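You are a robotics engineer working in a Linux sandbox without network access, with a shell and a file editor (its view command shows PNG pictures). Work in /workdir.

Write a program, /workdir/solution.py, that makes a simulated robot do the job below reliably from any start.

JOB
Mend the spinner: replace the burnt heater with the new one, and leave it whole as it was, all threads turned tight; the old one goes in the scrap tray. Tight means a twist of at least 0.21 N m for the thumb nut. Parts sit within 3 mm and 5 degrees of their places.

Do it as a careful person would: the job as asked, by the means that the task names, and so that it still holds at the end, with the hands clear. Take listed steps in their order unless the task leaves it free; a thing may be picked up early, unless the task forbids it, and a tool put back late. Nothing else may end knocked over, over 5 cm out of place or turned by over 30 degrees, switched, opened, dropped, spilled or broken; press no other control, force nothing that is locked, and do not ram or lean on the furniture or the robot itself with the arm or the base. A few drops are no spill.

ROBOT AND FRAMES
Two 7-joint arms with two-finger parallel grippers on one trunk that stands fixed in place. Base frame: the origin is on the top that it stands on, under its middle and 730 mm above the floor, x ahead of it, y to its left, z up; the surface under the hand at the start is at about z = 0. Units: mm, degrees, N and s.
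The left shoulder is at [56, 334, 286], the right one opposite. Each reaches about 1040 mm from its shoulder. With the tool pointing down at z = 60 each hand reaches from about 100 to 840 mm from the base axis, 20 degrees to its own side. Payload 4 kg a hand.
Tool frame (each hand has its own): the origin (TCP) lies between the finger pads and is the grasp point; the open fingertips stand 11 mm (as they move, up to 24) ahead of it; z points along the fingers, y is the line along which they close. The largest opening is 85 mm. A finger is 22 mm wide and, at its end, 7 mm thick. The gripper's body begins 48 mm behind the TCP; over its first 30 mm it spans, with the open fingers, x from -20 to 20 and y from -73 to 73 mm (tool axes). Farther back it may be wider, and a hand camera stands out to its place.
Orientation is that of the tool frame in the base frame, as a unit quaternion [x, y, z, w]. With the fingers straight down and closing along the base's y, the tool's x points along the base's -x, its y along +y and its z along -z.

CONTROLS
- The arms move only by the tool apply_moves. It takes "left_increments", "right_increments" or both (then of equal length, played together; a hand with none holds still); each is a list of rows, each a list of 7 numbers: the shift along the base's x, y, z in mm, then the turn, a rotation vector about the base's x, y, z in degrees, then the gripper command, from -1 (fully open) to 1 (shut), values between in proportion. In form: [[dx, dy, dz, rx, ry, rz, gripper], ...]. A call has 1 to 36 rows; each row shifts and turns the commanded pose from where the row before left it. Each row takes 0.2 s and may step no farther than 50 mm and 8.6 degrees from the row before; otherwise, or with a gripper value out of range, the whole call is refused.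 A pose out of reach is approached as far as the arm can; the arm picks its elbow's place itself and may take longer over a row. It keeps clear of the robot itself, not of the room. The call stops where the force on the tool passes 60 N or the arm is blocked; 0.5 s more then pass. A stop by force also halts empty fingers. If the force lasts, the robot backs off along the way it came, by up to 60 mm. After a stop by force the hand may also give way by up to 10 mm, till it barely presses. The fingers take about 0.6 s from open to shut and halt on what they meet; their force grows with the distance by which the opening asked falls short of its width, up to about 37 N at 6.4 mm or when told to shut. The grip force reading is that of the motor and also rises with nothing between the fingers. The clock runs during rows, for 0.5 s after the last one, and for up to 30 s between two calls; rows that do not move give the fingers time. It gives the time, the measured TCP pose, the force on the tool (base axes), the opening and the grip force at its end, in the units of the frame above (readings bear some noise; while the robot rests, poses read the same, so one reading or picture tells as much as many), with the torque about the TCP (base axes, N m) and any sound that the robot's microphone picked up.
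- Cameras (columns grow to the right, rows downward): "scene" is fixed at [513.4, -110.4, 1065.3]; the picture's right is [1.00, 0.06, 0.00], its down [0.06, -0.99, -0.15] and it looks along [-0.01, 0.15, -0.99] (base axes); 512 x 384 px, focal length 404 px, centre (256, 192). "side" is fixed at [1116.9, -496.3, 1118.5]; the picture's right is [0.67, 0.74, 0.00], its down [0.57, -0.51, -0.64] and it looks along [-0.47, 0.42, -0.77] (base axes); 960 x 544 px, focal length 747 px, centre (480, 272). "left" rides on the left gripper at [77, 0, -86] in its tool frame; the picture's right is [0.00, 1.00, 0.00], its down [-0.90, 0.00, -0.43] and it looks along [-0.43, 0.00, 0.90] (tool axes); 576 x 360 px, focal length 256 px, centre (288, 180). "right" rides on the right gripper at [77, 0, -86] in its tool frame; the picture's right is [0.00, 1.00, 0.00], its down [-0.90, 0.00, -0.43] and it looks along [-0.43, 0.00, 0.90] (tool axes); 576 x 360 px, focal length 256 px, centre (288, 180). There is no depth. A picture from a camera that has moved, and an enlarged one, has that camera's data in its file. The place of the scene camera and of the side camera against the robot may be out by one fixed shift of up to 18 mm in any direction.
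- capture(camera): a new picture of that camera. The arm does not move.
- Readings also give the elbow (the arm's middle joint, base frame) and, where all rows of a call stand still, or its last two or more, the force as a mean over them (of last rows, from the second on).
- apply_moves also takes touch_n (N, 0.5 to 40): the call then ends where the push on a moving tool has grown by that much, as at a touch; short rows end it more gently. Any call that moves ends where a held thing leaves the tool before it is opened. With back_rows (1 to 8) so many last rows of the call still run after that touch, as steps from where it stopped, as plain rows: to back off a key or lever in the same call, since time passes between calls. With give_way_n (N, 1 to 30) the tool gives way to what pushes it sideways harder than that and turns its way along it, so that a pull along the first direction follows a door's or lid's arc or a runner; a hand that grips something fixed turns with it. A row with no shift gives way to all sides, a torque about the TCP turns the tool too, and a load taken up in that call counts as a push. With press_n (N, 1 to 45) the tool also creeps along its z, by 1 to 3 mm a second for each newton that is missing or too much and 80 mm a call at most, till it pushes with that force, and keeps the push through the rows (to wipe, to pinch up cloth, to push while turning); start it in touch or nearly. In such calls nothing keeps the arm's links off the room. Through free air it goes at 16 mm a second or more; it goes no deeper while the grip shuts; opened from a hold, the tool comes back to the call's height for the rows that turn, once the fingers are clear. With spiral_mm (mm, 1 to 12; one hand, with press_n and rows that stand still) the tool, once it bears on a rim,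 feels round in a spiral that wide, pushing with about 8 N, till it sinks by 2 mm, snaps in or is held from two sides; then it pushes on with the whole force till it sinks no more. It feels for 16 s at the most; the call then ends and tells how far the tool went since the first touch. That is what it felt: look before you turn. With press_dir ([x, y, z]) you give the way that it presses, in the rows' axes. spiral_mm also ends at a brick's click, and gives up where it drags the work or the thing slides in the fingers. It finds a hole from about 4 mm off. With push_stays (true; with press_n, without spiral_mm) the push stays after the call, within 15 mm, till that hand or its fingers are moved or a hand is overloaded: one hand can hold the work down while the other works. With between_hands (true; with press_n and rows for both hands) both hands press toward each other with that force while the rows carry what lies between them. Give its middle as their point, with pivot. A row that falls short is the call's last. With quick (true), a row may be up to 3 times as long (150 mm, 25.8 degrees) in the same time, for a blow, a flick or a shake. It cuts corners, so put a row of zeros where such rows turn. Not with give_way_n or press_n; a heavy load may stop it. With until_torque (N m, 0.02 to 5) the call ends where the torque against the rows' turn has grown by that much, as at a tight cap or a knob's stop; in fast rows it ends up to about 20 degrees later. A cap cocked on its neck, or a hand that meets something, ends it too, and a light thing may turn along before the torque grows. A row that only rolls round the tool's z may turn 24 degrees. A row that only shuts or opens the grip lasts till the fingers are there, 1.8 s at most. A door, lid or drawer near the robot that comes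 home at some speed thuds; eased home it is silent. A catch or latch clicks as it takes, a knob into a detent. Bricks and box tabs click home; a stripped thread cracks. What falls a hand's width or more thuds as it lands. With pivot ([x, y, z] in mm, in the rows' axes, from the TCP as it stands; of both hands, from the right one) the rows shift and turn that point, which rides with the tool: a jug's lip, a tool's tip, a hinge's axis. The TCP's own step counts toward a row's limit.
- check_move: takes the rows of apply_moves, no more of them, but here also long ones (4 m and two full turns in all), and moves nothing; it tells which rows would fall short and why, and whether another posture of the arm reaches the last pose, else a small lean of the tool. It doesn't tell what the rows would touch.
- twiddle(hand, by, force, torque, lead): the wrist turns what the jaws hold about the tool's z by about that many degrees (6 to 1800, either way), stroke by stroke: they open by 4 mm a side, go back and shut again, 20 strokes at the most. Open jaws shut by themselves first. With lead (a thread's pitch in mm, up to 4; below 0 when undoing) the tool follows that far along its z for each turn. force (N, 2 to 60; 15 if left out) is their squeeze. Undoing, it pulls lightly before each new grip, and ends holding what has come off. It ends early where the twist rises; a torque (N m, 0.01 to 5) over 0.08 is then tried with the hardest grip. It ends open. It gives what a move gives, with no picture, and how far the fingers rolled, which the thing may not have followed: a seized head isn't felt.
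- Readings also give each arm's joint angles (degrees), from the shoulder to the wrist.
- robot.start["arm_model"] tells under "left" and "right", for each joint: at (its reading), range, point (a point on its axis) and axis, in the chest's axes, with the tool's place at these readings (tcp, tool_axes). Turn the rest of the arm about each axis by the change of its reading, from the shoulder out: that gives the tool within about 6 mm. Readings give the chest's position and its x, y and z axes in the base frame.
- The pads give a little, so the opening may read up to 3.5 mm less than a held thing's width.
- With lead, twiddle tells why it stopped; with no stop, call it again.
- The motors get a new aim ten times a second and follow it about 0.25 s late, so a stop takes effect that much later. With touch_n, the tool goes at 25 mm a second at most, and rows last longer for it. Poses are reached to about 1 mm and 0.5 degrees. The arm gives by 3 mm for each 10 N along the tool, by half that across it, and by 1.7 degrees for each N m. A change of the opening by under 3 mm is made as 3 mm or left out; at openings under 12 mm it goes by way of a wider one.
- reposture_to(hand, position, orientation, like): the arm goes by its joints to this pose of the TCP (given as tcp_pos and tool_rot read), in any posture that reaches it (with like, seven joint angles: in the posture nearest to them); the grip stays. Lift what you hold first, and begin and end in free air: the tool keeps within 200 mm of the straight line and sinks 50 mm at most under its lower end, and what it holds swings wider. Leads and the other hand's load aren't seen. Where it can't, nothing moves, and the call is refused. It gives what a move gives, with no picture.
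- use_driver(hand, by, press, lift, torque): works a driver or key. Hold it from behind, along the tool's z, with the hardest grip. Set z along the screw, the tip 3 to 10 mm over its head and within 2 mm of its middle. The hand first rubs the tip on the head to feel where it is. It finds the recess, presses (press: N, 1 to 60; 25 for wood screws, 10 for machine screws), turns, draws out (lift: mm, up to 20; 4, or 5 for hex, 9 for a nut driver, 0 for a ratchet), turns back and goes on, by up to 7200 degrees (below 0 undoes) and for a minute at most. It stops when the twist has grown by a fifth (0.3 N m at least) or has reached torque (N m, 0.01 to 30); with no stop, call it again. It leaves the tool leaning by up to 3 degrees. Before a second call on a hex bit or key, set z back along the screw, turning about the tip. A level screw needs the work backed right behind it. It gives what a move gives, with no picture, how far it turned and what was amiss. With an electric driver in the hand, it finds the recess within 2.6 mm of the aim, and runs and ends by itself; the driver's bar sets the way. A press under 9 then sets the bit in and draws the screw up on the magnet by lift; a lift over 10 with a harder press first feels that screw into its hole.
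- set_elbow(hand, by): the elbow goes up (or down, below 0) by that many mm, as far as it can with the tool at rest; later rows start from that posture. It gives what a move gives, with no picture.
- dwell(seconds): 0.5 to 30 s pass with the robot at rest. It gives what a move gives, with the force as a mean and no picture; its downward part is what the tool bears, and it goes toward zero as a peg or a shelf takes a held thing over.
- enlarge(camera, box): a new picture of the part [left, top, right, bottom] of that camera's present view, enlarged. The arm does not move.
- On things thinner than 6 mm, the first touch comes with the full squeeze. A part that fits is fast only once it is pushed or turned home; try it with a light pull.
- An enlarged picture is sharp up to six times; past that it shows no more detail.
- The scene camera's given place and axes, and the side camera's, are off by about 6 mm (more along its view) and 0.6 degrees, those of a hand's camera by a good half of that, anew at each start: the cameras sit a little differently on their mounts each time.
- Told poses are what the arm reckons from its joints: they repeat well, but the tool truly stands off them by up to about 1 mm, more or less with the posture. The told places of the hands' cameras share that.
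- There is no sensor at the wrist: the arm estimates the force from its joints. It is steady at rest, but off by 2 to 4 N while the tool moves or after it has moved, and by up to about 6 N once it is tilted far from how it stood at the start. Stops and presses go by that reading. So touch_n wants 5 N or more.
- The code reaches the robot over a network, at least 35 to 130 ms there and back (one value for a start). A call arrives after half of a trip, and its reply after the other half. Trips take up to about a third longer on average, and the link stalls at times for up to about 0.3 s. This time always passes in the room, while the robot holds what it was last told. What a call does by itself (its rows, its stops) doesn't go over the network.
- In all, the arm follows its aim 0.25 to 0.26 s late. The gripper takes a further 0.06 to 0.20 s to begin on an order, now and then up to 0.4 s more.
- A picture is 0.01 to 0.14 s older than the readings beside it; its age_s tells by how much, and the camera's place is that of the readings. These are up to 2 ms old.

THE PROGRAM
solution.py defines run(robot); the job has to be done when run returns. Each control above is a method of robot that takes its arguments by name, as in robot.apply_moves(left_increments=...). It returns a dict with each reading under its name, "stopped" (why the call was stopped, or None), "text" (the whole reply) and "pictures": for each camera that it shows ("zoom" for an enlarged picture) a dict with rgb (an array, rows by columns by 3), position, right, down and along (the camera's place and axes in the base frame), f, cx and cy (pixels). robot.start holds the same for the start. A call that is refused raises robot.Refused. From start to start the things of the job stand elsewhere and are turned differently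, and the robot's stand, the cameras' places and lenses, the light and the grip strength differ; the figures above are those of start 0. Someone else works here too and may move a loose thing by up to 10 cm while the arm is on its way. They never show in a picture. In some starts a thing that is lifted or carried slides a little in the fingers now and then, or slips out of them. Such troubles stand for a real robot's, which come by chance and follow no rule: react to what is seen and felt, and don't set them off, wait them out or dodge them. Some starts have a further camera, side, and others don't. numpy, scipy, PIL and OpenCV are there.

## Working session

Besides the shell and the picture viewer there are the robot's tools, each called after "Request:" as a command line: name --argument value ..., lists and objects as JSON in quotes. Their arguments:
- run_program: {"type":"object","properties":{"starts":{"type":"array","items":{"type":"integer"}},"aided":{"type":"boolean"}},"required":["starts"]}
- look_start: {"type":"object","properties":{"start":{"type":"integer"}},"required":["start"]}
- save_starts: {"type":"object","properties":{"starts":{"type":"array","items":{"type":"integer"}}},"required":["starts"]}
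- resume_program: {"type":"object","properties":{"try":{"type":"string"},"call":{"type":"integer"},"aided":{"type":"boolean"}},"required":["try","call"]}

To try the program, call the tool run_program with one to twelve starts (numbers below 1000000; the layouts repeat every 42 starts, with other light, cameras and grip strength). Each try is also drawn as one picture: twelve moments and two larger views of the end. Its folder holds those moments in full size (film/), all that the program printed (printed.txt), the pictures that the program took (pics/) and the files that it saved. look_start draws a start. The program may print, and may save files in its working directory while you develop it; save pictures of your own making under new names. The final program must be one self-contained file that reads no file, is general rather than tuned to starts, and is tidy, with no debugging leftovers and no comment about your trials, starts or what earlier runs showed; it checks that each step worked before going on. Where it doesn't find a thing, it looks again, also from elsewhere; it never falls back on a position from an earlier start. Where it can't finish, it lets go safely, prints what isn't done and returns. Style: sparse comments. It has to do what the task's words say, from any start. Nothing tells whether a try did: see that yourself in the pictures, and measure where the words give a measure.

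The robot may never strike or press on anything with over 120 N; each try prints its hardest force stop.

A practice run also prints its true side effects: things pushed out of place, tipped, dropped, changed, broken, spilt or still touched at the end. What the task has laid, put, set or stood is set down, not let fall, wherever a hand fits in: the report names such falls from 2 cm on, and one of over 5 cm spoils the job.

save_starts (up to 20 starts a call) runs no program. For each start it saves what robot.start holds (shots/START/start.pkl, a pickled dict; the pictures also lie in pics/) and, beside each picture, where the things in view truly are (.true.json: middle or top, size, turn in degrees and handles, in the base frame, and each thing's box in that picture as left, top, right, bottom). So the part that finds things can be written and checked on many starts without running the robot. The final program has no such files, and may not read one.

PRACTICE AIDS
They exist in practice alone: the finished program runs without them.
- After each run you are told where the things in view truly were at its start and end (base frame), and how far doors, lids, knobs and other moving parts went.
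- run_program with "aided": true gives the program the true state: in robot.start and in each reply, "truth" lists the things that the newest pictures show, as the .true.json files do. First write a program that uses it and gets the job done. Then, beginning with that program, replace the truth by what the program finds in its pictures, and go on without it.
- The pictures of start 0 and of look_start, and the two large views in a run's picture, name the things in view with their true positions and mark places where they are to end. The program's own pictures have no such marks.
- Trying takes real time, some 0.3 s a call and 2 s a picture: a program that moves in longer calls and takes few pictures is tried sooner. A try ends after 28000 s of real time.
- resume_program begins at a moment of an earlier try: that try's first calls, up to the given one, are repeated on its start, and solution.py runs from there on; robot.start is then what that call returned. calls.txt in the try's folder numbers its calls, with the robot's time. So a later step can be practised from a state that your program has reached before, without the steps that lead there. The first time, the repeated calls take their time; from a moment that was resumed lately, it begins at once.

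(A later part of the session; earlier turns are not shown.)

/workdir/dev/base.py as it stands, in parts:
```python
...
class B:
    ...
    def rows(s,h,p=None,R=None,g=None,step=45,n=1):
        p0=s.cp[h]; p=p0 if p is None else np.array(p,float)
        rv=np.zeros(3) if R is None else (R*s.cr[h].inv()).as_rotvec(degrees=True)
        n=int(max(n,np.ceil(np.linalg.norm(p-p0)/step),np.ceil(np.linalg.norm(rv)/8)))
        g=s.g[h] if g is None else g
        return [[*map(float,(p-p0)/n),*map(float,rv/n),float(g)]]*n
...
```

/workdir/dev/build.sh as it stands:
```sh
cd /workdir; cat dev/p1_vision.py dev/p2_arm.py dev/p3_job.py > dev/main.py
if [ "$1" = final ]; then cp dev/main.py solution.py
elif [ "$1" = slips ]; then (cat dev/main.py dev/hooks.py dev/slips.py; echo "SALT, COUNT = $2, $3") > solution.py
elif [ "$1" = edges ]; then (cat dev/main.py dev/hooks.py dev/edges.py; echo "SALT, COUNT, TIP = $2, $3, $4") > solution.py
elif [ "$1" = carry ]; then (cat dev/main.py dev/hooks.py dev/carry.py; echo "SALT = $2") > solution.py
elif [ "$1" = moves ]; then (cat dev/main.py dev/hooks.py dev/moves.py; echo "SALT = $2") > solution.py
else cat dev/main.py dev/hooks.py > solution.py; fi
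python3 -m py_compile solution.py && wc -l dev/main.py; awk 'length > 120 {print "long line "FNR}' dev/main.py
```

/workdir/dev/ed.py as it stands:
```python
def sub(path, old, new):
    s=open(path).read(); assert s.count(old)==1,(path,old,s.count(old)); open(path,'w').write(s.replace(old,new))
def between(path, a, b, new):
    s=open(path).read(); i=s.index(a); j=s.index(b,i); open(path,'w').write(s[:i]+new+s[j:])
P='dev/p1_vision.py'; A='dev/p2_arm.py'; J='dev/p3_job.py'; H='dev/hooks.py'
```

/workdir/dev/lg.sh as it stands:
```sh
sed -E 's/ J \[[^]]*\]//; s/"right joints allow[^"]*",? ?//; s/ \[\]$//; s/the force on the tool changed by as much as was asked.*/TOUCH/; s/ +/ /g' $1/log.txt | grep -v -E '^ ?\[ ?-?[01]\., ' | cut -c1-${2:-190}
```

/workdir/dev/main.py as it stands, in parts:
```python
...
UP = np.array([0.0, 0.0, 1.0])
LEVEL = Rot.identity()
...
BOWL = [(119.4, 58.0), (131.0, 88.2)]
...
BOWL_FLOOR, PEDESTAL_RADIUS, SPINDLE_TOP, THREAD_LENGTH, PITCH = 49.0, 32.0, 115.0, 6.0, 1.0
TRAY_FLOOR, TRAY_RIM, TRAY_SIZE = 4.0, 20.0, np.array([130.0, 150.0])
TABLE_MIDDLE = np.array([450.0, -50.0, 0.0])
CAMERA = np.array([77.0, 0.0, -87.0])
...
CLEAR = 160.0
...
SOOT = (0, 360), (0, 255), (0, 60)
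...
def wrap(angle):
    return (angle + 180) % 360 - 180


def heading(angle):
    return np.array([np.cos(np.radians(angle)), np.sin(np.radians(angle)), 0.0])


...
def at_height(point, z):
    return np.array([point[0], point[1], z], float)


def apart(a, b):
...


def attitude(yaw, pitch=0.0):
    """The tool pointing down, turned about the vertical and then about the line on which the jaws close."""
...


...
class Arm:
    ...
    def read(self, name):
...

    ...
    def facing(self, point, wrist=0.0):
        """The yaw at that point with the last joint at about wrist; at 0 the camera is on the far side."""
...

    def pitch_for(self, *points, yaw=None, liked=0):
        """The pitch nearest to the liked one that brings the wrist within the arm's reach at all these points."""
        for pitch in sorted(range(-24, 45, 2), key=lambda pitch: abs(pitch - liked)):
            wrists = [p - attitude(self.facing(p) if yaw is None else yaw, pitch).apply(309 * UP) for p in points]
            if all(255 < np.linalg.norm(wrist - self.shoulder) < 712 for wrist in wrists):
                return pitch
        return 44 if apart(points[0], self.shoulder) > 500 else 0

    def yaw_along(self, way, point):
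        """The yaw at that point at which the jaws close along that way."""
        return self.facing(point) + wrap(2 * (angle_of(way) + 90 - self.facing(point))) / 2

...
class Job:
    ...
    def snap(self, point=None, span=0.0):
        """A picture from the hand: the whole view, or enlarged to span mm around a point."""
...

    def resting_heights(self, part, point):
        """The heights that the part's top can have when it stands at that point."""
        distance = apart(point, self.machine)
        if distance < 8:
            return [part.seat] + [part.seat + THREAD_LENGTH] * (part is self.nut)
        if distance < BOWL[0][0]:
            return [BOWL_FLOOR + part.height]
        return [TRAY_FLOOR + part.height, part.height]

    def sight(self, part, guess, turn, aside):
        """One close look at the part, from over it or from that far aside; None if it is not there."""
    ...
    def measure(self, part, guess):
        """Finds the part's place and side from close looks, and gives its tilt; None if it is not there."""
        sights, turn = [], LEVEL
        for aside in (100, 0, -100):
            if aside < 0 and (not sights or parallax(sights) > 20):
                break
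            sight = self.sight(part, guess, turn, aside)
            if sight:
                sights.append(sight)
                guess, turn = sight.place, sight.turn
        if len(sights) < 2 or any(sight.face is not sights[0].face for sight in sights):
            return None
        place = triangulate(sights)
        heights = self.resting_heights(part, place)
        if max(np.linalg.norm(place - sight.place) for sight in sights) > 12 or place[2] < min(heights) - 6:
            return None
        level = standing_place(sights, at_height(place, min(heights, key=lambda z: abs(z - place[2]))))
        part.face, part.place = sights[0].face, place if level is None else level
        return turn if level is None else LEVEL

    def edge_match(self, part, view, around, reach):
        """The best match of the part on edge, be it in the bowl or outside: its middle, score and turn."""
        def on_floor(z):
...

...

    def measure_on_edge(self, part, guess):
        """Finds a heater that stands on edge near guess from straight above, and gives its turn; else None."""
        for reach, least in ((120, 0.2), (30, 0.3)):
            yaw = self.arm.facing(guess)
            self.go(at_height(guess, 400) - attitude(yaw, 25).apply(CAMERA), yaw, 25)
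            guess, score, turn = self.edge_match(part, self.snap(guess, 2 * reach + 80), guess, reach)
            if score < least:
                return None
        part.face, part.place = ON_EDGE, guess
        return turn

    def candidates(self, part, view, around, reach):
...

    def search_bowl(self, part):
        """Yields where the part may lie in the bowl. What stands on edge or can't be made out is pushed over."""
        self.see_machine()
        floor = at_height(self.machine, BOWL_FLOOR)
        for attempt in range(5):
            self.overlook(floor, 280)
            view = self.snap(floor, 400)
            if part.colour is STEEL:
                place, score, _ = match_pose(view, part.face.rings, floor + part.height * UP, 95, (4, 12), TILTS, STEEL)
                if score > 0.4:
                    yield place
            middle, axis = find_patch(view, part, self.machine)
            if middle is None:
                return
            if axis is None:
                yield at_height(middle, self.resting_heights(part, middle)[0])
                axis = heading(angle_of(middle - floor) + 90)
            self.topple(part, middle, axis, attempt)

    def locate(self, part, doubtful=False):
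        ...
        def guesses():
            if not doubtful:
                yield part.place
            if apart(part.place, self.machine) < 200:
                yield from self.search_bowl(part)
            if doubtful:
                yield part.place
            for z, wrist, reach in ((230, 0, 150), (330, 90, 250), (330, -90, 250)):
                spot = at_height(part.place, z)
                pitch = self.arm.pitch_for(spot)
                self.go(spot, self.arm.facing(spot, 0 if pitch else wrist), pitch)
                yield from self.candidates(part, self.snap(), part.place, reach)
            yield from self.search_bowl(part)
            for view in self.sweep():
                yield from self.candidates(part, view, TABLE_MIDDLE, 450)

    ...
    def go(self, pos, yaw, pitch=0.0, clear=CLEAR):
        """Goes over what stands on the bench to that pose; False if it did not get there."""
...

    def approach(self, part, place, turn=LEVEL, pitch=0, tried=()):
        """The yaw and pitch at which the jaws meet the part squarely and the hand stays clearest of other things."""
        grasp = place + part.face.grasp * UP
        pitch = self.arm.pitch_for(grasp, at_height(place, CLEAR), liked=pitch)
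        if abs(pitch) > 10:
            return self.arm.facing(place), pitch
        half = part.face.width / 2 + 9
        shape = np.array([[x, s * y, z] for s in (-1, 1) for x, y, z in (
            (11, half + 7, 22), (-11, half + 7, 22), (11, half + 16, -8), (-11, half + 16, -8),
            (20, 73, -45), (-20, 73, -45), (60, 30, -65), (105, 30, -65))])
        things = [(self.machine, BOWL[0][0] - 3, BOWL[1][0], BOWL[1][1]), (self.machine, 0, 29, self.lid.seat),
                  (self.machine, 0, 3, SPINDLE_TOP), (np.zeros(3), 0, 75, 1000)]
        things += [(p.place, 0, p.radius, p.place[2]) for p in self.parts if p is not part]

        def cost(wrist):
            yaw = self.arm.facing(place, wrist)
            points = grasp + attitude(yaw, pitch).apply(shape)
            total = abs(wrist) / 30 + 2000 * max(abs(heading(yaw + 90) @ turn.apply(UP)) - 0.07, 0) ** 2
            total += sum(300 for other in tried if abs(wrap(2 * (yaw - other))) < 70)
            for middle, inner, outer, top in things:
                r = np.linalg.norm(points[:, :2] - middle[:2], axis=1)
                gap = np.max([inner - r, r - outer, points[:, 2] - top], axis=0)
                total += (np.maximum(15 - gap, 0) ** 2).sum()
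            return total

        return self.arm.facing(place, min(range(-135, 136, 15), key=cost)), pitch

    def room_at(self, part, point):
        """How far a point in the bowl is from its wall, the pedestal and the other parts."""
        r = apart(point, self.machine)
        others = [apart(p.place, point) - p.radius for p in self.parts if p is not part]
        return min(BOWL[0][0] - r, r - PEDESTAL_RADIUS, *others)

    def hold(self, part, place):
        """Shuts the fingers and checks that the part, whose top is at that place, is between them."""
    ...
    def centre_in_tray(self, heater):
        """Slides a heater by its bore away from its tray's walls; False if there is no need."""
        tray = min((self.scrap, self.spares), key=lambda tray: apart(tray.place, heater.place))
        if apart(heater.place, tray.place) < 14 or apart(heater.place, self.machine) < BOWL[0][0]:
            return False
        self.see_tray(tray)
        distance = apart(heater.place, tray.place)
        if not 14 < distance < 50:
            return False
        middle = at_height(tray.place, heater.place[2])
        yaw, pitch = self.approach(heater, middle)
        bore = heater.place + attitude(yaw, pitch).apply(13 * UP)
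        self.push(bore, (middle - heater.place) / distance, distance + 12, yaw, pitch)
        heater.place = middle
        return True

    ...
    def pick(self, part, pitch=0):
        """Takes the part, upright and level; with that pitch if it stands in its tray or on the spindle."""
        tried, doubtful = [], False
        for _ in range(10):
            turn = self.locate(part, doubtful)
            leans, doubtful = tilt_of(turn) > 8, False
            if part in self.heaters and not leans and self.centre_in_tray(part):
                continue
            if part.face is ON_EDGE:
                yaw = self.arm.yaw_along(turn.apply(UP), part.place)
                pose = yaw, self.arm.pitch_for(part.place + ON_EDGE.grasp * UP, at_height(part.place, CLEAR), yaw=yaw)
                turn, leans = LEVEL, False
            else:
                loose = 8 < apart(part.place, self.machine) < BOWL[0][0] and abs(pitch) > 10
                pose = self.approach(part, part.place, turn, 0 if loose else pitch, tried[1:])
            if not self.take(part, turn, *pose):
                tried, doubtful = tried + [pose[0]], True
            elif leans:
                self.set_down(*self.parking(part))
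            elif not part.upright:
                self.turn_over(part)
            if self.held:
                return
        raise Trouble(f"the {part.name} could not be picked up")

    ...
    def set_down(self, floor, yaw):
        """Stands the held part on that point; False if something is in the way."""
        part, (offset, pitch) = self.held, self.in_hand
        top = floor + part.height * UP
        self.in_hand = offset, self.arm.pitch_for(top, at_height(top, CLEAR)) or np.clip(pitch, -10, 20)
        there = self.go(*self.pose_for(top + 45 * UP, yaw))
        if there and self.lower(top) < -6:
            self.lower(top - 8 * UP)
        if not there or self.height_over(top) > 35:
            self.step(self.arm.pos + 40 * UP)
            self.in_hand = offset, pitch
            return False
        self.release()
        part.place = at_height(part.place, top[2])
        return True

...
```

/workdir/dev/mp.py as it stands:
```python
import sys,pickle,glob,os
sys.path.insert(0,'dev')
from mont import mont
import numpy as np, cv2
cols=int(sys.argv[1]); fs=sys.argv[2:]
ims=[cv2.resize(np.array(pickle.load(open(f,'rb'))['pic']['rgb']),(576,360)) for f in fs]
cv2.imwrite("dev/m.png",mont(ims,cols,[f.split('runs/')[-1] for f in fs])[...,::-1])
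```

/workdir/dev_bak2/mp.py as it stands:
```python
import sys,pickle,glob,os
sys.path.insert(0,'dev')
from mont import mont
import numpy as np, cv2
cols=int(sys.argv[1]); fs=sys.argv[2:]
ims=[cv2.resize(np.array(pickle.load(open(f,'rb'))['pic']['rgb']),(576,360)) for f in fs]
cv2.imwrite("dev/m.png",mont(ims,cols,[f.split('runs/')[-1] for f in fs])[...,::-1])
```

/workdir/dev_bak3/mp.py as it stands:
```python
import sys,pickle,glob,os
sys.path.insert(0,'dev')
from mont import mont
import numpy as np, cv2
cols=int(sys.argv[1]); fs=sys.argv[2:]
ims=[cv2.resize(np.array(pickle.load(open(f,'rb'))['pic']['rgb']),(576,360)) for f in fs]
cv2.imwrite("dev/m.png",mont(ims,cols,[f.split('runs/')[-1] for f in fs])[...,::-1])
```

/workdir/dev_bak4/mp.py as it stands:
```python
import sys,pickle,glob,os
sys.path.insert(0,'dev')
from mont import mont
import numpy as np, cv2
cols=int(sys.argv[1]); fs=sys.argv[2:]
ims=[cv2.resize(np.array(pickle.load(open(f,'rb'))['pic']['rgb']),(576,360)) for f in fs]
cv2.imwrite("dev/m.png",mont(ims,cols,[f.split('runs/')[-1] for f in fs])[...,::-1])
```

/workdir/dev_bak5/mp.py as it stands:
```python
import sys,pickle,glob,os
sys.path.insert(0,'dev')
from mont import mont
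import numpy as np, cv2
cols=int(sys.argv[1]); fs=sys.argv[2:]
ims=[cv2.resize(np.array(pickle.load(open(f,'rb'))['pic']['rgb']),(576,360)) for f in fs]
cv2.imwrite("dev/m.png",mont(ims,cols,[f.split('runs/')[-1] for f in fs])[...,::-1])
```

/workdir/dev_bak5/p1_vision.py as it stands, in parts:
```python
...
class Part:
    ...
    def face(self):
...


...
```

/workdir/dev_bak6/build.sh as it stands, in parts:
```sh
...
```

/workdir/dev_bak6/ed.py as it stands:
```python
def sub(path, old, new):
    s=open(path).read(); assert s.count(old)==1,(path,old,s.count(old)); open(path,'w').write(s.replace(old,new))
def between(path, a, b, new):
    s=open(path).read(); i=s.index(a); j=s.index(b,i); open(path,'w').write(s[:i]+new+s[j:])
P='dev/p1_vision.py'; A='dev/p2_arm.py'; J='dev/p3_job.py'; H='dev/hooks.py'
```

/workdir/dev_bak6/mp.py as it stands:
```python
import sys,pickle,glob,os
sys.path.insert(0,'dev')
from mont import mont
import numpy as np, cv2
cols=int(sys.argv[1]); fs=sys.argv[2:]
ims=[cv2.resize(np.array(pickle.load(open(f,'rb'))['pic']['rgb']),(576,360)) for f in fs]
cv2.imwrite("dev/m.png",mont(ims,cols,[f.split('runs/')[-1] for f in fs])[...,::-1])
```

```bash
cd /workdir && cat > dev/ev.sh <<'E'
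# compact story of a run after its first drop
grep -E '!!DROP|!!EXC (take|pick|scrap|assem|turn)|< measure|< take|> take|< centre_in|> topple|< set_down|< is_scrapped|> turn_over|< hold \(False' $1/log.txt | sed -n '/!!DROP/,$p' | sed -E "s/ +/ /g; s/[()']//g; s/, age, [0-9]+//; s/measure_on_edge/edge/; s/TRUE,/T/; s/\[ /[/g" | cut -c1-120 | awk '{k=$0; gsub(/[-0-9., ]+/,"",k); if (k==last) {n++} else {if (n) print "   (x" n+1 ")"; n=0; print}; last=k}' | head -${2:-40}
E
for s in 211 213 ; do echo == $s; sh dev/ev.sh runs/034_start$s 42; done
```

```text
== 211
 !!DROP burnt heater r 309 of 324
 !!EXC scrap_old Slippedthe burnt heater slipped out of the fingers
 < measure [757.7, 17.2, 30. ], tilt 0.0, T [758., 17., 30.], 0
 < centre_in_tray False
 > take burnt heater -153.54194758991153 20
 < take True
 < set_down True
 < is_scrapped True
 < measure [167.3, 55. , 30. ], tilt 0.0, T [168., 55., 30.], 0
 < centre_in_tray False
 > take new heater -105.5720767526871 0
 < take True
 !!DROP new heater r 190 of 280
 !!EXC assemble Slippedthe new heater slipped out of the fingers
 < measure None, T [292., 16., 41.], 90
 < edge [291. , 15.9, 30. ], axis 10, T [[292., 16., 28.], 90, 102.0]
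 > take new heater -79.99999999999999 0
 < take False
 < measure None, T [292., 16., 41.], 90
 < edge None, T [[292., 16., 28.], 90, 102.0]
 < measure None, T [292., 16., 41.], 90
 < edge [291. , 15.9, 30. ], axis 10, T [[292., 16., 28.], 90, 102.0]
 > take new heater -79.99999999999999 0
 < take False
 < measure None, T [292., 16., 41.], 90
 < edge None, T [[292., 16., 28.], 90, 102.0]
 < measure None, T [292., 16., 41.], 90
 < edge [291. , 15.9, 30. ], axis 10, T [[292., 16., 28.], 90, 102.0]
 > take new heater -79.99999999999999 0
 < take False
 < measure None, T [292., 16., 41.], 90
 < edge None, T [[292., 16., 28.], 90, 102.0]
 < measure None, T [292., 16., 41.], 90
 < edge [291. , 15.9, 30. ], axis 10, T [[292., 16., 28.], 90, 102.0]
 > take new heater -79.99999999999999 0
 < take False
 < measure None, T [292., 16., 41.], 90
 < edge None, T [[292., 16., 28.], 90, 102.0]
 < measure None, T [292., 16., 41.], 90
 < edge [291. , 15.9, 30. ], axis 10, T [[292., 16., 28.], 90, 102.0]
 > take new heater -79.99999999999999 0
 < take False
== 213
 !!DROP burnt heater r 219 of 336
 !!EXC scrap_old Slippedthe burnt heater slipped out of the fingers
 < measure [653.8, 41.6, 26. ], tilt 0.0, T [654., 41., 26.], 0
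 < centre_in_tray False
 > take burnt heater -147.9623775995698 24
 < take True
 < set_down True
 < is_scrapped True
 < measure [164.4, 99.3, 30. ], tilt 0.0, T [165., 99., 30.], 0
 < centre_in_tray False
 > take new heater -103.67339023595126 0
 < take True
 !!DROP new heater r 142 of 317
 !!EXC assemble Slippedthe new heater slipped out of the fingers
 < measure None, T [216., 112., 30.], 0
 < edge None, T [[216., 112., 17.], 0, -111.0]
 < measure None, T [216., 112., 30.], 0
 < edge None, T [[216., 112., 17.], 0, -111.0]
 < measure [215.9, 111.8, 30. ], tilt 0.0, T [216., 112., 30.], 0
 < centre_in_tray False
 > take new heater -109.4304819341991 0
 < hold False, [0.3, -0. , 0.3], 0.0
 < take False
 < measure [214.7, 111.6, 30. ], tilt 0.0, T [215., 111., 30.], 0
 < centre_in_tray False
 > take new heater -109.30424102039109 0
 < hold False, [0.3, -0. , 0.3], 0.0
 < take False
 < measure [213.1, 112.3, 30. ], tilt 0.0, T [213., 112., 30.], 0
 < centre_in_tray False
 > take new heater -154.09621479600787 0
 < take False
 < measure [213.1, 112.3, 30. ], tilt 0.0, T [213., 112., 30.], 0
 < centre_in_tray False
 > take new heater -64.09168952527607 0
 < take False
 < measure [212.1, 112.7, 30. ], tilt 0.0, T [212., 113., 30.], 0
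 < centre_in_tray False
 > take new heater -198.96633037106275 0
 < hold False, [0.3, -0. , 0.3], 0.0
 < take False
 < measure [211.4, 111.1, 30. ], tilt 0.0, T [212., 111., 30.], 0
```

```bash
cd /workdir && for s in 131 214 217 218 223; do echo == $s; sh dev/ev.sh runs/034_start$s 17; done
```

```text
== 131
 !!DROP burnt heater r 119 of 389
 !!EXC scrap_old Slippedthe burnt heater slipped out of the fingers
 < measure None, T [336., -258., 90.], 90
 < edge [336.8, -257.2, 77. ], axis 160, T [[336., -258., 77.], 90, -111.0]
 > take burnt heater -110.0 0
 < take True
 > turn_over burnt heater
 < set_down True
 < measure [248.9, -277. , 75. ], tilt 0.0, T [250., -277., 75.], 0
 < centre_in_tray False
 > take burnt heater -104.31945506003353 -8
 < take True
 < set_down True
 < is_scrapped True
 < measure [155.4, 115.8, 30. ], tilt 0.0, T [156., 116., 30.], 0
 < centre_in_tray False
 > take new heater -102.07871297161824 0
== 214
 !!DROP burnt heater r 129 of 333
 !!EXC scrap_old Slippedthe burnt heater slipped out of the fingers
 < measure None, T [328., -373., 39.], 32
 < edge None, T [[328., -373., 26.], 32, -86.0]
 < measure None, T [328., -373., 39.], 32
 < edge None, T [[328., -373., 26.], 32, -86.0]
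 < measure None, T [328., -373., 39.], 32
 < edge None, T [[328., -373., 26.], 32, -86.0]
 < measure None, T [328., -373., 39.], 32
 < edge None, T [[328., -373., 26.], 32, -86.0]
 < measure None, T [328., -373., 39.], 32
 < edge None, T [[328., -373., 26.], 32, -86.0]
 < measure None, T [328., -373., 39.], 32
 < edge None, T [[328., -373., 26.], 32, -86.0]
 < measure None, T [328., -373., 39.], 32
 < edge None, T [[328., -373., 26.], 32, -86.0]
 < measure None, T [328., -373., 39.], 32
== 217
 !!DROP burnt heater r 254 of 355
 !!EXC scrap_old Slippedthe burnt heater slipped out of the fingers
 < measure None, T [278., -331., 26.], 180
 < edge None, T [[278., -331., 13.], 180, -114.0]
 < measure [277.8, -331.4, 26. ], tilt 0.0, T [278., -331., 26.], 180
 < centre_in_tray False
 > take burnt heater -270.36952296667005 -8
 < take False
 < measure [277.6, -331.2, 26. ], tilt 0.0, T [278., -331., 26.], 180
 < centre_in_tray False
 > take burnt heater -270.3178326482591 -8
 < take False
 < measure [277.8, -331.3, 26. ], tilt 0.0, T [278., -331., 26.], 180
 < centre_in_tray False
 > take burnt heater -315.33763248273306 -8
 < take False
 < measure [277.8, -331.5, 26. ], tilt 0.0, T [278., -331., 26.], 180
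== 218
 !!DROP burnt heater r 288 of 391
 !!EXC scrap_old Slippedthe burnt heater slipped out of the fingers
 < measure None, T [664., -15., 26.], 180
 < edge None, T [[664., -15., 13.], 180, -124.0]
 < measure [663.6, -14.4, 26. ], tilt 0.0, T [664., -15., 26.], 180
 < centre_in_tray False
 > take burnt heater -152.39492266130674 30
 < take True
 !!EXC scrap_old Slippedthe burnt heater slipped out of the fingers
 < measure [644.2, -1.6, 26. ], tilt 0.0, T [664., -15., 26.], 180
 < centre_in_tray False
 > take burnt heater -150.65866307818132 30
 < take False
 < measure [644.5, -1.6, 26. ], tilt 0.0, T [664., -15., 26.], 180
 < centre_in_tray False
 > take burnt heater -150.66980107628493 30
 < take False
== 223
 !!DROP burnt heater r 283 of 291
 !!EXC scrap_old Slippedthe burnt heater slipped out of the fingers
 < measure [720.8, 26.4, 30. ], tilt 0.0, T [721., 26., 30.], 180
 < centre_in_tray True
 < measure [713.7, 58. , 30. ], tilt 0.0, T [721., 26., 30.], 180
 < centre_in_tray False
 > take burnt heater -149.31055888513492 14
 < take True
 < set_down True
 < is_scrapped True
 < measure [155.5, 41.4, 30. ], tilt 0.0, T [156., 41., 30.], 0
 < centre_in_tray False
 > take new heater -104.42260501305984 0
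 < take True
 !!DROP new heater r 272 of 302
 !!EXC assemble Slippedthe new heater slipped out of the fingers
 < measure [191.5, 26.4, 30. ], tilt 0.0, T [156., 41., 30.], 0
```

```bash
cd /workdir && python3 - <<'E'
import glob,re,os,collections,numpy as np
num=lambda s:[float(x) for x in re.findall(r'-?\d+\.?\d*',s)]
tot=collections.Counter(); rows=[]; starts=set(); slipst=collections.Counter()
for d in sorted(glob.glob('runs/*')):
    f=d+'/log.txt'
    if not os.path.exists(f): continue
    L=open(f).read().split('\n'); st=int(d.split('start')[-1].split('_')[0]) if 'start' in d else -1
    starts.add(st); held=None; t0=None; m=None; lastdrop=-99; p0=None; seen=-99
    for i,l in enumerate(L):
        s=l.strip()
        if s.startswith('< see_machine') and 'TRUE' in s: m=num(s)[:2]
        if s.startswith('> hold'): name=' '.join(s.split()[2:4]).split('[')[0].strip()
        if s.startswith('#'):
            t=num(s.split()[1])[0]
            if '->' in s: pos=num(s.split('->')[1])[:3]; prev=s if 'appl 1[0. 0. 0.' not in s else prev if 'prev' in dir() else s
        if s.startswith('< hold (True'): tot[name]+=1; t0=t; p0=pos
        if '!!DROP' in s: lastdrop=i
        if '!!EXC' in s and 'Slipped' in s and i-seen>6:
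            seen=i
            if i-lastdrop>14 and t0 is not None:
                slipst[st]+=1
                rows.append('%s %s dt %d dz %d dxy %d r %d %s'%(os.path.basename(d),name,t-t0,pos[2]-p0[2],np.hypot(pos[0]-p0[0],pos[1]-p0[1]),np.hypot(pos[0]-m[0],pos[1]-m[1]) if m else -1,'stop' if 'left the' in prev else ''))
print(tot,len(starts)); print('\n'.join(rows)); print(sorted(slipst.items()))
E
```

```text
Counter({'thumb nut': 265, 'lid': 261, 'burnt heater': 221, 'new heater': 206}) 63
015_start31 thumb nut dt 1 dz 11 dxy 1 r -1 
016_start14 thumb nut dt 1 dz 26 dxy 0 r 76 stop
017_start10 lid dt 5 dz 45 dxy 20 r 19 stop
017_start6 lid dt 2 dz 44 dxy 0 r 69 stop
019_start39 lid dt 2 dz 33 dxy 0 r 72 stop
023_start0 thumb nut dt 2 dz 28 dxy 0 r 66 stop
023_start10 new heater dt 6 dz 129 dxy 229 r 138 stop
024_start14 thumb nut dt 1 dz 21 dxy 0 r 74 stop
025_start20 thumb nut dt 2 dz 10 dxy 85 r 85 stop
025_start20 burnt heater dt 2 dz 34 dxy 0 r 4 stop
029_start1 new heater dt 7 dz 47 dxy 160 r 74 
029_start20 lid dt 3 dz 30 dxy 0 r 0 stop
030_start19 burnt heater dt 5 dz 94 dxy 0 r 340 stop
030_start23 burnt heater dt 9 dz 93 dxy 297 r 63 
030_start26 burnt heater dt 3 dz 34 dxy 0 r 227 stop
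030_start26 new heater dt 3 dz 31 dxy 0 r 271 stop
030_start31 burnt heater dt 5 dz 51 dxy 0 r 349 stop
031_start1 burnt heater dt 7 dz 55 dxy 160 r 74 
031_start20 thumb nut dt 7 dz 84 dxy 67 r 8 stop
031_start26 lid dt 6 dz 44 dxy 4 r 4 stop
031_start26 burnt heater dt 3 dz 34 dxy 0 r 72 stop
031_start26 new heater dt 3 dz 27 dxy 0 r 310 stop
034_start217 thumb nut dt 5 dz 10 dxy 54 r 54 stop
034_start218 burnt heater dt 5 dz 136 dxy 0 r 220 stop
[(0, 1), (1, 2), (6, 1), (10, 2), (14, 2), (19, 1), (20, 4), (23, 1), (26, 5), (31, 2), (39, 1), (217, 1), (218, 1)]
```

```bash
cd /workdir && grep -m1 -A12 '> take burnt heater  -270' runs/034_start217/log.txt | sed 's/"right joints allow[^"]*"//' | cut -c1-330; grep -m3 -A8 '> take burnt heater' runs/034_start218/log.txt | tail -9 | sed 's/"right joints allow[^"]*"//' | cut -c1-300;  sed -n '/!!DROP/,$p' runs/034_start214/log.txt | grep -E '^ *(pic|\. match_pose|\. fit_rings|> measure |> search_bowl|!!)' | cut -c1-110 | head -60
```

```text
   > take burnt heater  -270.36952296667005 -8
    #217 t480 appl 1[0. 0. 0. 0. 0. 0.] g-0.73  -> [583.1, -366.3, 284.1] F [-2.1, -2.3, -2.2] Mz -0.03 w 73.9 0.0 J [-23  35 -36  68  20  83 -14] []
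    #218 t483 appl 11[-305.5   33.1 -124.     5.3    5.   -86.4] g-0.73  -> [277.8, -333.6, 159.2] F [-1.0, -1.4, -2.2] Mz 0.02 w 73.9 0.1 J [-32   4 -20 137 -10  42 -72] []
    #219 t487 appl 10[  0.    0.1 -93.9   0.    0.    0. ] g-0.73 {'touch_n': 12} -> [278.1, -333.2, 66.1] F [-0.7, -1.7, 0.6] Mz 0.01 w 73.9 0.0 J [-31  23 -24 145   5  15 -87] []
    #220 t490 appl 9[ -0.1   0.  -40.1   0.    0.    0. ] g-0.73 {'touch_n': 8} -> [279.5, -333.8, 39.4] F [-1.4, -2.7, -1.3] Mz -0.09 w 73.9 0.1 J [ -60   68  -86  145   79   62 -172] ['right hand out of reach, approached as far as the arm can: row 7 (row 7: joint 4 at its end (1 is at the shoulder); short by 5.0 mm and 0.0 deg
    #221 t491 appl 1[ 0.   0.  36.5  0.   0.   0. ] g-0.73  -> [279.9, -334.1, 76.5] F [-2.1, -2.1, -1.4] Mz -0.18 w 73.9 0.1 J [ -64   62  -92  143   68   62 -166] []
   < take False
   > locate burnt heater True
    #222 t492 appl 1[0. 0. 0. 0. 0. 0.] g-1.00  -> [279.3, -333.3, 76.3] F [-0.7, -2.9, -1.6] Mz -0.08 w 84.8 0.0 J [ -64   62  -92  143   68   62 -166] []
    > see_machine
     #223 t493 appl 3[ 0.   0.  83.9  0.   0.   0. ] g-1.00  -> [279.4, -333.4, 160.1] F [-0.7, -1.1, -2.8] Mz -0.1 w 84.8 0.0 J [ -74   51 -106  135   47   65 -150] []
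     #224 t495 appl 5[ 56.6 174.9   0.    0.   -0.3   0. ] g-1.00  -> [336.7, -159.4, 159.7] F [-0.9, -2.2, -0.6] Mz 0.04 w 84.8 0.1 J [ -29   32  -74  123   34   47 -155] []
     pic 37 {'camera': 'right'}
   > take burnt heater  -150.65866307818132 30
    #180 t387 appl 1[0. 0. 0. 0. 0. 0.] g-0.73  -> [670.3, -43.4, 225.7] F [-0.3, 0.9, 0.1] Mz 0.1 w 73.9 0.1 J [ 12  36 -22  81  23  36 -17] []
    #181 t388 appl 3[-32.2  38.9 -66.3   0.    0.    4.2] g-0.73  -> [638.0, -4.6, 160.0] F [-1.4, 0.0, 1.7] Mz 0.16 w 73.9 0.1 J [ 19  39 -17  89  27  25 -22] []
    #182 t393 appl 10[  0.1  -0.1 -95.8   0.    0.    0. ] g-0.73 {'touch_n': 12} -> [638.6, -5.3, 64.9] F [0.2, 0.0, 1.2] Mz 0.14 w 73.9 0.0 J [ 24  47  -8  93  30  11 -26] []
    #183 t396 appl 9[ -0.2   0.1 -40.2   0.    0.    0. ] g-0.73 {'touch_n': 8} -> [638.8, -5.0, 42.0] F [-0.5, -0.9, 2.1] Mz 0.22 w 73.9 0.1 J [ 25  50  -6  93  30   8 -27] [, "stopped in row 8 (right hand): the force on the tool changed by as much as was asked; the commanded pose now lies on the r
    #184 t396 appl 1[ 0.   0.  32.1  0.   0.   0. ] g-0.73  -> [638.1, -5.3, 73.4] F [0.0, -1.0, 0.3] Mz 0.11 w 73.9 0.1 J [ 24  46  -9  93  29  12 -26] []
   < take False
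   > locate burnt heater True
    #185 t397 appl 1[0. 0. 0. 0. 0. 0.] g-1.00  -> [638.4, -5.4, 74.5] F [-0.1, -0.5, 0.9] Mz 0.11 w 84.8 0.0 J [ 24  46  -9  93  29  12 -26] []
   !!DROP burnt heater r 129 of 333
   !!EXC set_down Slipped('the burnt heater slipped out of the fingers')
  !!EXC scrap_old Slipped('the burnt heater slipped out of the fingers')
   !!MOVED scrap tray [ 340. -461.   11.] [ 341. -467.    4.]
   pic 21 {'camera': 'right'}
    > measure burnt heater [ 294.7 -262.8   30. ]
     pic 22 {'camera': 'right', 'box': [297, 82, 496, 206]}
     . match_pose 1 [ 318.3 -287.1   30. ] 0.02 tilt 0
     . fit_rings [ 313.8 -291.    18.8] tilt 5.4 seen 0.06
     . match_pose 9 [ 318.9 -286.5   66. ] 0.03 tilt 0
     . fit_rings [ 322.1 -284.8   69.2] tilt 6.8 seen 0.07
     . match_pose 360 [ 316.3 -288.    68.8] 0.05 tilt 48
     . fit_rings [ 317.  -287.4   72.2] tilt 45.0 seen 0.04
     pic 23 {'camera': 'right', 'box': [144, 98, 427, 275]}
     . match_pose 1 [ 286.6 -247.9   30. ] 0.05 tilt 0
     . fit_rings [ 289.1 -248.3   32. ] tilt 2.2 seen 0.11
     . match_pose 9 [ 295.3 -250.4   24. ] 0.05 tilt 0
     . fit_rings [ 295.4 -250.    24.2] tilt 0.5 seen 0.12
     . match_pose 360 [ 297.5 -250.4   36.7] 0.05 tilt 24
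     . fit_rings [ 299.8 -250.5   37.9] tilt 24.3 seen 0.12
     pic 24 {'camera': 'right', 'box': [109, 64, 464, 286]}
     pic 25 {'camera': 'right'}
     . fit_rings [ 266.8 -137.1    0. ] tilt 0.0 seen 0.69
    pic 26 {'camera': 'right', 'box': [61, 0, 512, 282]}
    pic 27 {'camera': 'right'}
    > measure burnt heater [ 327.  -369.9   30. ]
     pic 28 {'camera': 'right', 'box': [77, 86, 274, 209]}
     . match_pose 1 [ 326.4 -374.2   30. ] 0.22 tilt 0
     . fit_rings [ 327.3 -376.7   34.9] tilt 4.3 seen 0.26
     . match_pose 9 [ 328.9 -377.3   36. ] 0.23 tilt 0
     . fit_rings [ 330.1 -379.    40.2] tilt 2.7 seen 0.25
     . match_pose 360 [ 328.9 -372.9   48.2] 0.36 tilt 36
     . fit_rings [ 329.8 -375.4   54.4] tilt 34.2 seen 0.48
     pic 29 {'camera': 'right', 'box': [144, 98, 427, 275]}
     . match_pose 1 [ 325.4 -375.9   54.8] 0.33 tilt 34
     . fit_rings [ 325.9 -373.1   49.9] tilt 33.5 seen 0.50
     . match_pose 9 [ 327.9 -378.5   42.4] 0.23 tilt 0
     . fit_rings [ 328.1 -379.7   43.6] tilt 4.5 seen 0.25
     . match_pose 360 [ 326.7 -375.4   54.4] 0.34 tilt 36
     . fit_rings [ 326.9 -374.9   54.7] tilt 34.1 seen 0.43
     pic 30 {'camera': 'right', 'box': [59, 88, 273, 222]}
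     . match_pose 1 [ 319.7 -371.6   48.9] 0.44 tilt 34
     . fit_rings [ 317.8 -372.8   52.8] tilt 34.1 seen 0.49
     . match_pose 9 [ 324.1 -378.1   37.9] 0.25 tilt 0
     . fit_rings [ 321.2 -379.6   44.2] tilt 1.5 seen 0.23
     . match_pose 360 [ 319.7 -372.1   49.1] 0.39 tilt 36
     . fit_rings [ 318.  -372.7   51.9] tilt 34.1 seen 0.48
     pic 31 {'camera': 'right', 'box': [109, 64, 464, 286]}
    pic 32 {'camera': 'right'}
    > measure burnt heater [ 327.7 -369.8   30. ]
     pic 33 {'camera': 'right', 'box': [77, 86, 275, 209]}
     . match_pose 1 [ 327.  -374.2   30. ] 0.21 tilt 0
     . fit_rings [ 328.  -376.1   33.3] tilt 3.9 seen 0.26
     . match_pose 9 [ 332.6 -381.7   42. ] 0.24 tilt 0
     . fit_rings [ 333.3 -382.5   43.8] tilt 3.0 seen 0.28
     . match_pose 360 [ 328.9 -373.4   48.6] 0.35 tilt 36
     . fit_rings [ 330.1 -375.4   54.3] tilt 34.1 seen 0.49
     pic 34 {'camera': 'right', 'box': [144, 98, 427, 275]}
     . match_pose 1 [ 325.8 -375.4   54.3] 0.33 tilt 34
     . fit_rings [ 326.6 -374.    53.1] tilt 33.4 seen 0.40
```

```bash
cd /workdir && python3 dev/mp.py 4 runs/034_start214/p027_*.pkl runs/034_start214/p028_*.pkl runs/034_start214/p029_*.pkl runs/034_start214/p030_*.pkl; grep -n 'MOVED' runs/034_start214/log.txt | grep -v 'favour box\|fruit' | cut -c1-150; n=$(grep -n 'MOVED floss maker leaflet' runs/034_start214/log.txt | head -1 | cut -d: -f1); sed -n "1,${n}p" runs/034_start214/log.txt | grep -E '^ *(#|> measure)' | tail -9 | sed 's/ J \[.*//' | cut -c1-170
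```

```text
242:   !!MOVED scrap tray [ 340. -461.   11.] [ 341. -467.    4.]
468:     !!MOVED floss maker leaflet [ 543. -354.  133.] [ 587. -367.  133.]
478:     !!MOVED floss maker leaflet [ 587. -367.  133.] [ 603. -278.  133.]
479:     !!MOVED favour jar lid [565. -50.  81.] [566. -32.  81.]
480:     !!MOVED favour jar [565. -50.  43.] [566. -32.  43.]
502:     !!MOVED floss maker leaflet [ 602. -278.  133.] [ 613. -283.  133.]
512:     !!MOVED floss maker leaflet [ 613. -283.  133.] [ 609. -220.  133.]
524:     !!MOVED floss maker leaflet [ 609. -220.  133.] [ 586. -223.  133.]
531:    !!MOVED favour jar lid [566. -32.  81.] [560.  21.  81.]
532:    !!MOVED favour jar [566. -32.  43.] [560.  21.  43.]
533:    !!MOVED kraft party bag [565. 110.  59.] [564. 121.  59.]
     #203 t575 appl 10[  35.2 -317.  -169.1   -0.1    0.   -48.6] g-1.00  -> [300.6, -453.6, 159.0] F [-1.3, 0.6, 1.0] Mz 0.06 w 85.2 0.0
     #206 t592 appl 10[ 27.8  79.8   0.2   0.1  -0.1 -78.8] g-1.00  -> [329.3, -373.4, 160.1] F [-1.3, -0.5, 1.6] Mz 0.08 w 85.2 0.1
     #207 t594 appl 6[  0.   -0.1 -53.9   0.    0.    0. ] g-1.00 {'touch_n': 12} -> [329.5, -373.9, 106.3] F [-0.4, 0.9, 2.6] Mz 0.04 w 85.2 0.2
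     #210 t611 appl 2[ 0.   0.  53.9  0.   0.   0. ] g-1.00  -> [329.0, -373.9, 160.4] F [-0.5, 0.3, -0.4] Mz 0.09 w 85.2 0.1
     #211 t612 appl 3[-102.   -10.1   -0.1    0.     0.    -0.2] g-1.00  -> [226.8, -383.9, 159.8] F [0.4, 0.8, 1.1] Mz 0.09 w 85.2 0.1
    > measure_on_edge burnt heater [ 311.4 -354.2   30. ]
     #214 t632 appl 10[ 51.4  32.9 128.6 -16.4 -16.3  79. ] g-1.00  -> [278.6, -351.2, 288.9] F [-0.2, 0.5, -0.8] Mz 0.03 w 85.2 0.0
    > measure burnt heater [ 573. -389.   30.]
     #217 t641 appl 9[ 283.  -137.2 -128.7    2.7   24.9   -1.1] g-1.00  -> [564.3, -486.9, 173.2] F [-9.1, 3.7, 23.8] Mz 0.46 w 85.6 1.1
```

View /workdir/dev/m.png

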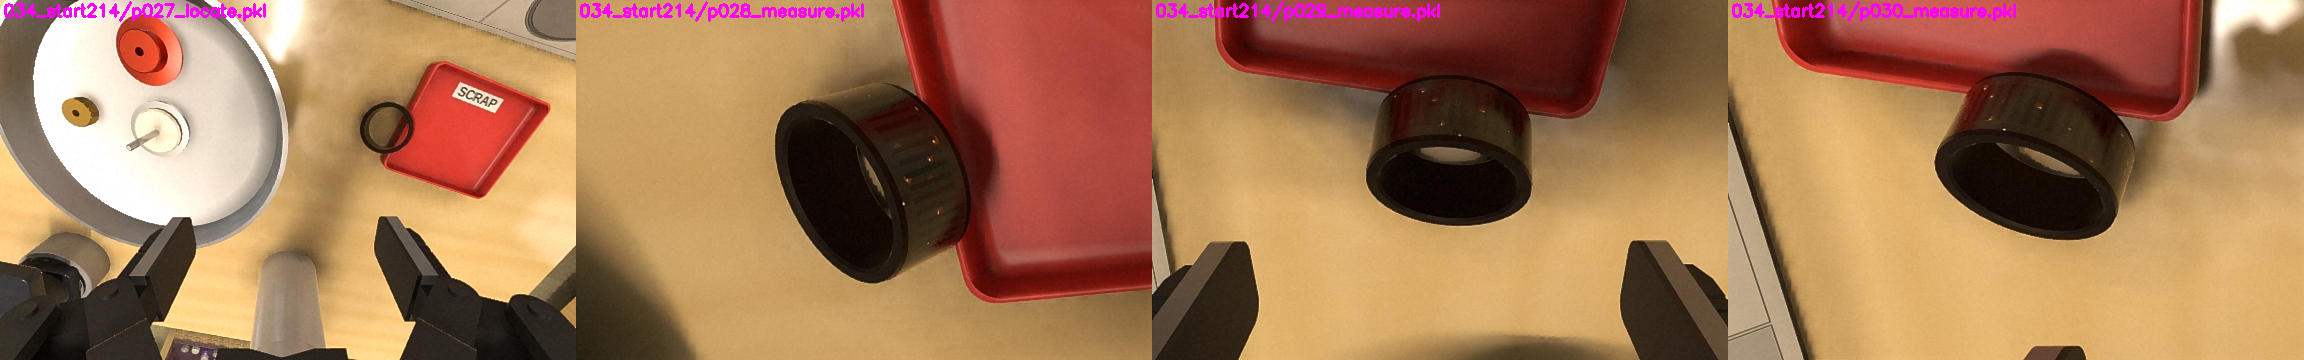

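```bash
cd /workdir && cat dev/mp.py; grep -n 'pickle' dev/hooks.py | cut -c1-250; sed -n '/!!DROP/,$p' runs/034_start214/log.txt | grep -A32 -m1 '> measure burnt heater \[ 327' | grep -v '#' | tail -8 | cut -c1-160
```

```text
import sys,pickle,glob,os
sys.path.insert(0,'dev')
from mont import mont
import numpy as np, cv2
cols=int(sys.argv[1]); fs=sys.argv[2:]
ims=[cv2.resize(np.array(pickle.load(open(f,'rb'))['pic']['rgb']),(576,360)) for f in fs]
cv2.imwrite("dev/m.png",mont(ims,cols,[f.split('runs/')[-1] for f in fs])[...,::-1])
4:import pickle, time, traceback, functools
22:                pickle.dump(dict(pic=p, truth=r.get('truth'), mount=J.mount, shift=J.shift, machine=J.machine, stack=list(_stack), held=J.held and J.held.name, in_hand=J.in_hand), open('p%03d_%s.pkl' % (_n[1], _stack[-1] if _stack else ''), 'wb'))
     . fit_rings [ 321.2 -379.6   44.2] tilt 1.5 seen 0.23
     . match_pose 360 [ 319.7 -372.1   49.1] 0.39 tilt 36
     . fit_rings [ 318.  -372.7   51.9] tilt 34.1 seen 0.48
     . triangulate [ 324.9 -365.9   36.8]
    < measure (None, 'TRUE', (([ 328., -373.,   39.]), 32, 'age', 0))
    > measure_on_edge burnt heater [ 327.  -369.9   30. ]
     pic 31 {'camera': 'right', 'box': [109, 64, 464, 286]}
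     > edge_match burnt heater  [ 327.  -369.9   30. ] 120
```

```bash
cd /workdir && python3 - <<'E'
import glob,re,numpy as np
num=lambda s:[float(x) for x in re.findall(r'-?\d+\.?\d*',s)]
n=0
for f in sorted(glob.glob('runs/0[23]*/log.txt')):
    L=[l.strip() for l in open(f)]
    for i,l in enumerate(L):
        if l.startswith('< measure (None') and L[i-1].startswith('. triangulate'):
            t=num(L[i-1]); tr=num(l); n+=1
            if '214' not in f or n%9==0: print(f[5:17],t,tr[:4])
E
```

```text
021_start4/l [338.1, -121.3, 58.5] [306.0, 16.0, 41.0, 90.0]
021_start4/l [266.3, -137.3, 59.3] [306.0, 16.0, 41.0, 90.0]
021_start4/l [338.5, -122.2, 56.3] [306.0, 16.0, 41.0, 90.0]
021_start4/l [266.6, -135.5, 61.6] [306.0, 16.0, 41.0, 90.0]
023_start10/ [313.4, -275.1, 83.6] [313.0, -267.0, 87.0, 39.0]
023_start10/ [384.6, -221.3, 61.2] [232.0, -54.0, 26.0, 0.0]
023_start6/l [482.3, 38.7, 87.3] [481.0, 30.0, 92.0, 53.0]
023_start8/l [399.0, 28.5, 81.6] [402.0, 26.0, 83.0, 19.0]
024_start7/l [308.6, -120.0, 80.9] [311.0, -124.0, 83.0, 19.0]
024_start7/l [308.6, -119.5, 81.6] [311.0, -124.0, 83.0, 19.0]
024_start7/l [308.7, -119.6, 81.9] [311.0, -124.0, 83.0, 19.0]
024_start7/l [308.6, -119.8, 80.9] [311.0, -124.0, 83.0, 19.0]
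028_start32/ [556.0, -203.6, 55.0] [551.0, -219.0, 38.0, 29.0]
028_start32/ [554.6, -205.7, 51.1] [551.0, -219.0, 38.0, 29.0]
028_start32/ [555.9, -204.3, 53.9] [551.0, -219.0, 38.0, 29.0]
028_start32/ [554.7, -206.2, 50.4] [551.0, -219.0, 38.0, 29.0]
029_start3/l [293.6, -128.1, 26.6] [294.0, -129.0, 41.0, 90.0]
029_start30/ [195.7, 12.2, 55.6] [197.0, 13.0, 44.0, 90.0]
030_start31/ [804.4, 75.3, 31.3] [804.0, 75.0, 30.0, 180.0]
034_start131 [336.9, -205.7, 58.7] [176.0, -104.0, 41.0, 90.0]
034_start131 [335.7, -207.0, 59.4] [176.0, -104.0, 41.0, 90.0]
034_start131 [263.0, -206.2, 63.5] [176.0, -104.0, 41.0, 90.0]
034_start131 [335.5, -207.2, 58.7] [176.0, -104.0, 41.0, 90.0]
034_start211 [513.4, 16.3, 57.9] [292.0, 16.0, 41.0, 90.0]
034_start211 [513.5, 16.7, 59.7] [292.0, 16.0, 41.0, 90.0]
034_start211 [514.1, 16.5, 58.7] [292.0, 16.0, 41.0, 90.0]
034_start211 [513.4, 16.5, 58.2] [292.0, 16.0, 41.0, 90.0]
034_start211 [513.4, 16.5, 58.1] [292.0, 16.0, 41.0, 90.0]
034_start211 [513.4, 17.0, 59.1] [292.0, 16.0, 41.0, 90.0]
034_start211 [514.1, 17.1, 59.3] [292.0, 16.0, 41.0, 90.0]
034_start213 [451.3, -45.1, 57.2] [216.0, 112.0, 30.0, 0.0]
034_start214 [325.1, -365.7, 36.8] [328.0, -373.0, 39.0, 32.0]
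034_start220 [123.1, 110.9, 17.9] [123.0, 131.0, 30.0, 0.0]
```

```bash
cd /workdir && python3 - <<'E'
exec(open('dev/ed.py').read())
# reach
between(A,'    def pitch_for(','    def yaw_along(','''    def overreach(self, point, yaw, pitch):
        """By how much the wrist is too near to the shoulder, or too far from it, with the tool at that pose."""
        distance = np.linalg.norm(point - attitude(yaw, pitch).apply(309 * UP) - self.shoulder)
        return max(255 - distance, distance - 712, 0)

    def pitch_for(self, *points, yaw=None, liked=0):
        """The pitch nearest to the liked one that brings all these points within reach."""
        for pitch in sorted(range(-24, 45, 2), key=lambda pitch: abs(pitch - liked)):
            if not any(self.overreach(p, self.facing(p) if yaw is None else yaw, pitch) for p in points):
                return pitch
        return 44 if apart(points[0], self.shoulder) > 500 else 0

''')
sub(J,'''        if max(np.linalg.norm(place - sight.place) for sight in sights) > 12 or place[2] < min(heights) - 6:''',
'''        slack = 22 if part.colour is SOOT else 12
        if max(np.linalg.norm(place - sight.place) for sight in sights) > slack or place[2] < min(heights) - 6:''')
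# high looks
between(J,'    def resting_heights(','    def resting_heights(','''    def look_down(self, point, span):
        """A picture from straight above the point, with the hand higher than anything on the bench."""
        yaw = self.arm.facing(point)
        self.go(at_height(point, 400) - attitude(yaw, 25).apply(CAMERA), yaw, 25, clear=280)
        return self.snap(point, span)

    def from_work(self, point):
        """How far the point is from the middle of the machine or of a tray."""
        return min(apart(point, place) for place in (self.machine, self.scrap.place, self.spares.place))

''')
sub(J,'''            yaw = self.arm.facing(guess)
            self.go(at_height(guess, 400) - attitude(yaw, 25).apply(CAMERA), yaw, 25)
            guess, score, turn = self.edge_match(part, self.snap(guess, 2 * reach + 80), guess, reach)''','''            guess, score, turn = self.edge_match(part, self.look_down(guess, 2 * reach + 80), guess, reach)''')
sub(J,'''    def search_bowl(self, part):''','''    def search_view(self, part, view, around, reach):
        """Yields where the part may lie. Among other things, the hand goes down only after a look from above."""
        for guess in self.candidates(part, view, around, reach):
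            if self.from_work(guess) < 190:
                yield guess
            else:
                yield from self.candidates(part, self.look_down(guess, 160), guess, 30)[:1]

    def search_bowl(self, part):''')
sub(J,'yield from self.candidates(part, self.snap(), part.place, reach)','yield from self.search_view(part, self.snap(), part.place, reach)')
sub(J,'yield from self.candidates(part, view, TABLE_MIDDLE, 450)','yield from self.search_view(part, view, TABLE_MIDDLE, 450)')
# approach
between(J,'    def approach(','    def room_at(','''    def approach(self, part, place, turn=LEVEL, pitch=0, tried=()):
        """The yaw and pitch at which the jaws meet the part squarely and the hand stays clearest of other things."""
        grasp = place + part.face.grasp * UP
        pitch = self.arm.pitch_for(grasp, at_height(place, CLEAR), liked=pitch)
        in_bowl = apart(place, self.machine) < BOWL[1][0]
        on_bench = not in_bowl and self.from_work(place) > IN_TRAY
        if abs(pitch) > 10 and not on_bench:
            return self.arm.facing(place), pitch
        half = part.face.width / 2 + 9
        shape = np.array([[x, s * y, z] for s in (-1, 1) for x, y, z in (
            (11, half + 7, 22), (-11, half + 7, 22), (11, half + 16, -8), (-11, half + 16, -8),
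            (20, 73, -45), (-20, 73, -45), (20, 20, -45), (-20, 20, -45), (60, 30, -65), (105, 30, -65))])
        things = [(self.machine, (BOWL[0][0] - 3) * in_bowl, *BOWL[1]), (self.machine, 0, 29, self.lid.seat),
                  (self.machine, 0, 3, SPINDLE_TOP), (np.zeros(3), 0, 75, 1000)]
        things += [(p.place, 0, p.radius, p.place[2]) for p in self.parts if p is not part]
        things += [(tray.place, 0, 70, TRAY_RIM) for tray in (self.scrap, self.spares) if on_bench]

        def cost(pose):
            yaw, lean = pose
            points = grasp + attitude(yaw, lean).apply(shape)
            total = abs(yaw - self.arm.facing(place)) / 30 + abs(lean - pitch)
            total += max(self.arm.overreach(point, yaw, lean) for point in (grasp, at_height(place, CLEAR))) ** 2 / 2
            total += 2000 * max(abs(heading(yaw + 90) @ turn.apply(UP)) - 0.07, 0) ** 2
            total += sum(300 for other in tried if abs(wrap(2 * (yaw - other))) < 70)
            for middle, inner, outer, top in things:
                r = np.linalg.norm(points[:, :2] - middle[:2], axis=1)
                gap = np.max([inner - r, r - outer, points[:, 2] - top], axis=0)
                total += (np.maximum(15 - gap, 0) ** 2).sum()
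            return total

        leans = [pitch, *range(-24, 33, 8)] if on_bench else [pitch]
        return min(((self.arm.facing(place, wrist), lean) for wrist in range(-135, 136, 15) for lean in leans), key=cost)

''')
sub(P,'TABLE_MIDDLE = ','IN_TRAY = 70.0\nTABLE_MIDDLE = ')
sub(J,'if not 14 < distance < 50:','if not 14 < distance < IN_TRAY:')
sub(J,'''                loose = 8 < apart(part.place, self.machine) < BOWL[0][0] and abs(pitch) > 10
                pose = self.approach(part, part.place, turn, 0 if loose else pitch, tried[1:])''','''                loose = self.from_work(part.place) > 14 and abs(pitch) > 10
                pose = self.approach(part, part.place, turn, 0 if loose else pitch, tried[1:])''')
sub(J,'''self.arm.pitch_for(top, at_height(top, CLEAR)) or np.clip(pitch, -10, 20)''','''self.arm.pitch_for(top, at_height(top, CLEAR), liked=np.clip(pitch, -10, 20))''')
E
sh dev/build.sh; grep -n "def _wrapm\|_wrap(\|for name in" dev/hooks.py | cut -c1-400
```

```text
1237 dev/main.py
long line 877
37:def _wrap(name):
58:for _k in [k for k, v in vars(Job).items() if callable(v) and k not in ('__init__', 'snap', 'sweep', 'step', 'go', 'approach', 'resting_heights', 'pose_for', 'height_over', 'parking', 'room_views', 'candidates', 'retry', 'grip_nut', 'sight', 'check_grip', 'room_at', 'search_bowl', 'overlook', 'push')]: _wrap(_k)
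```

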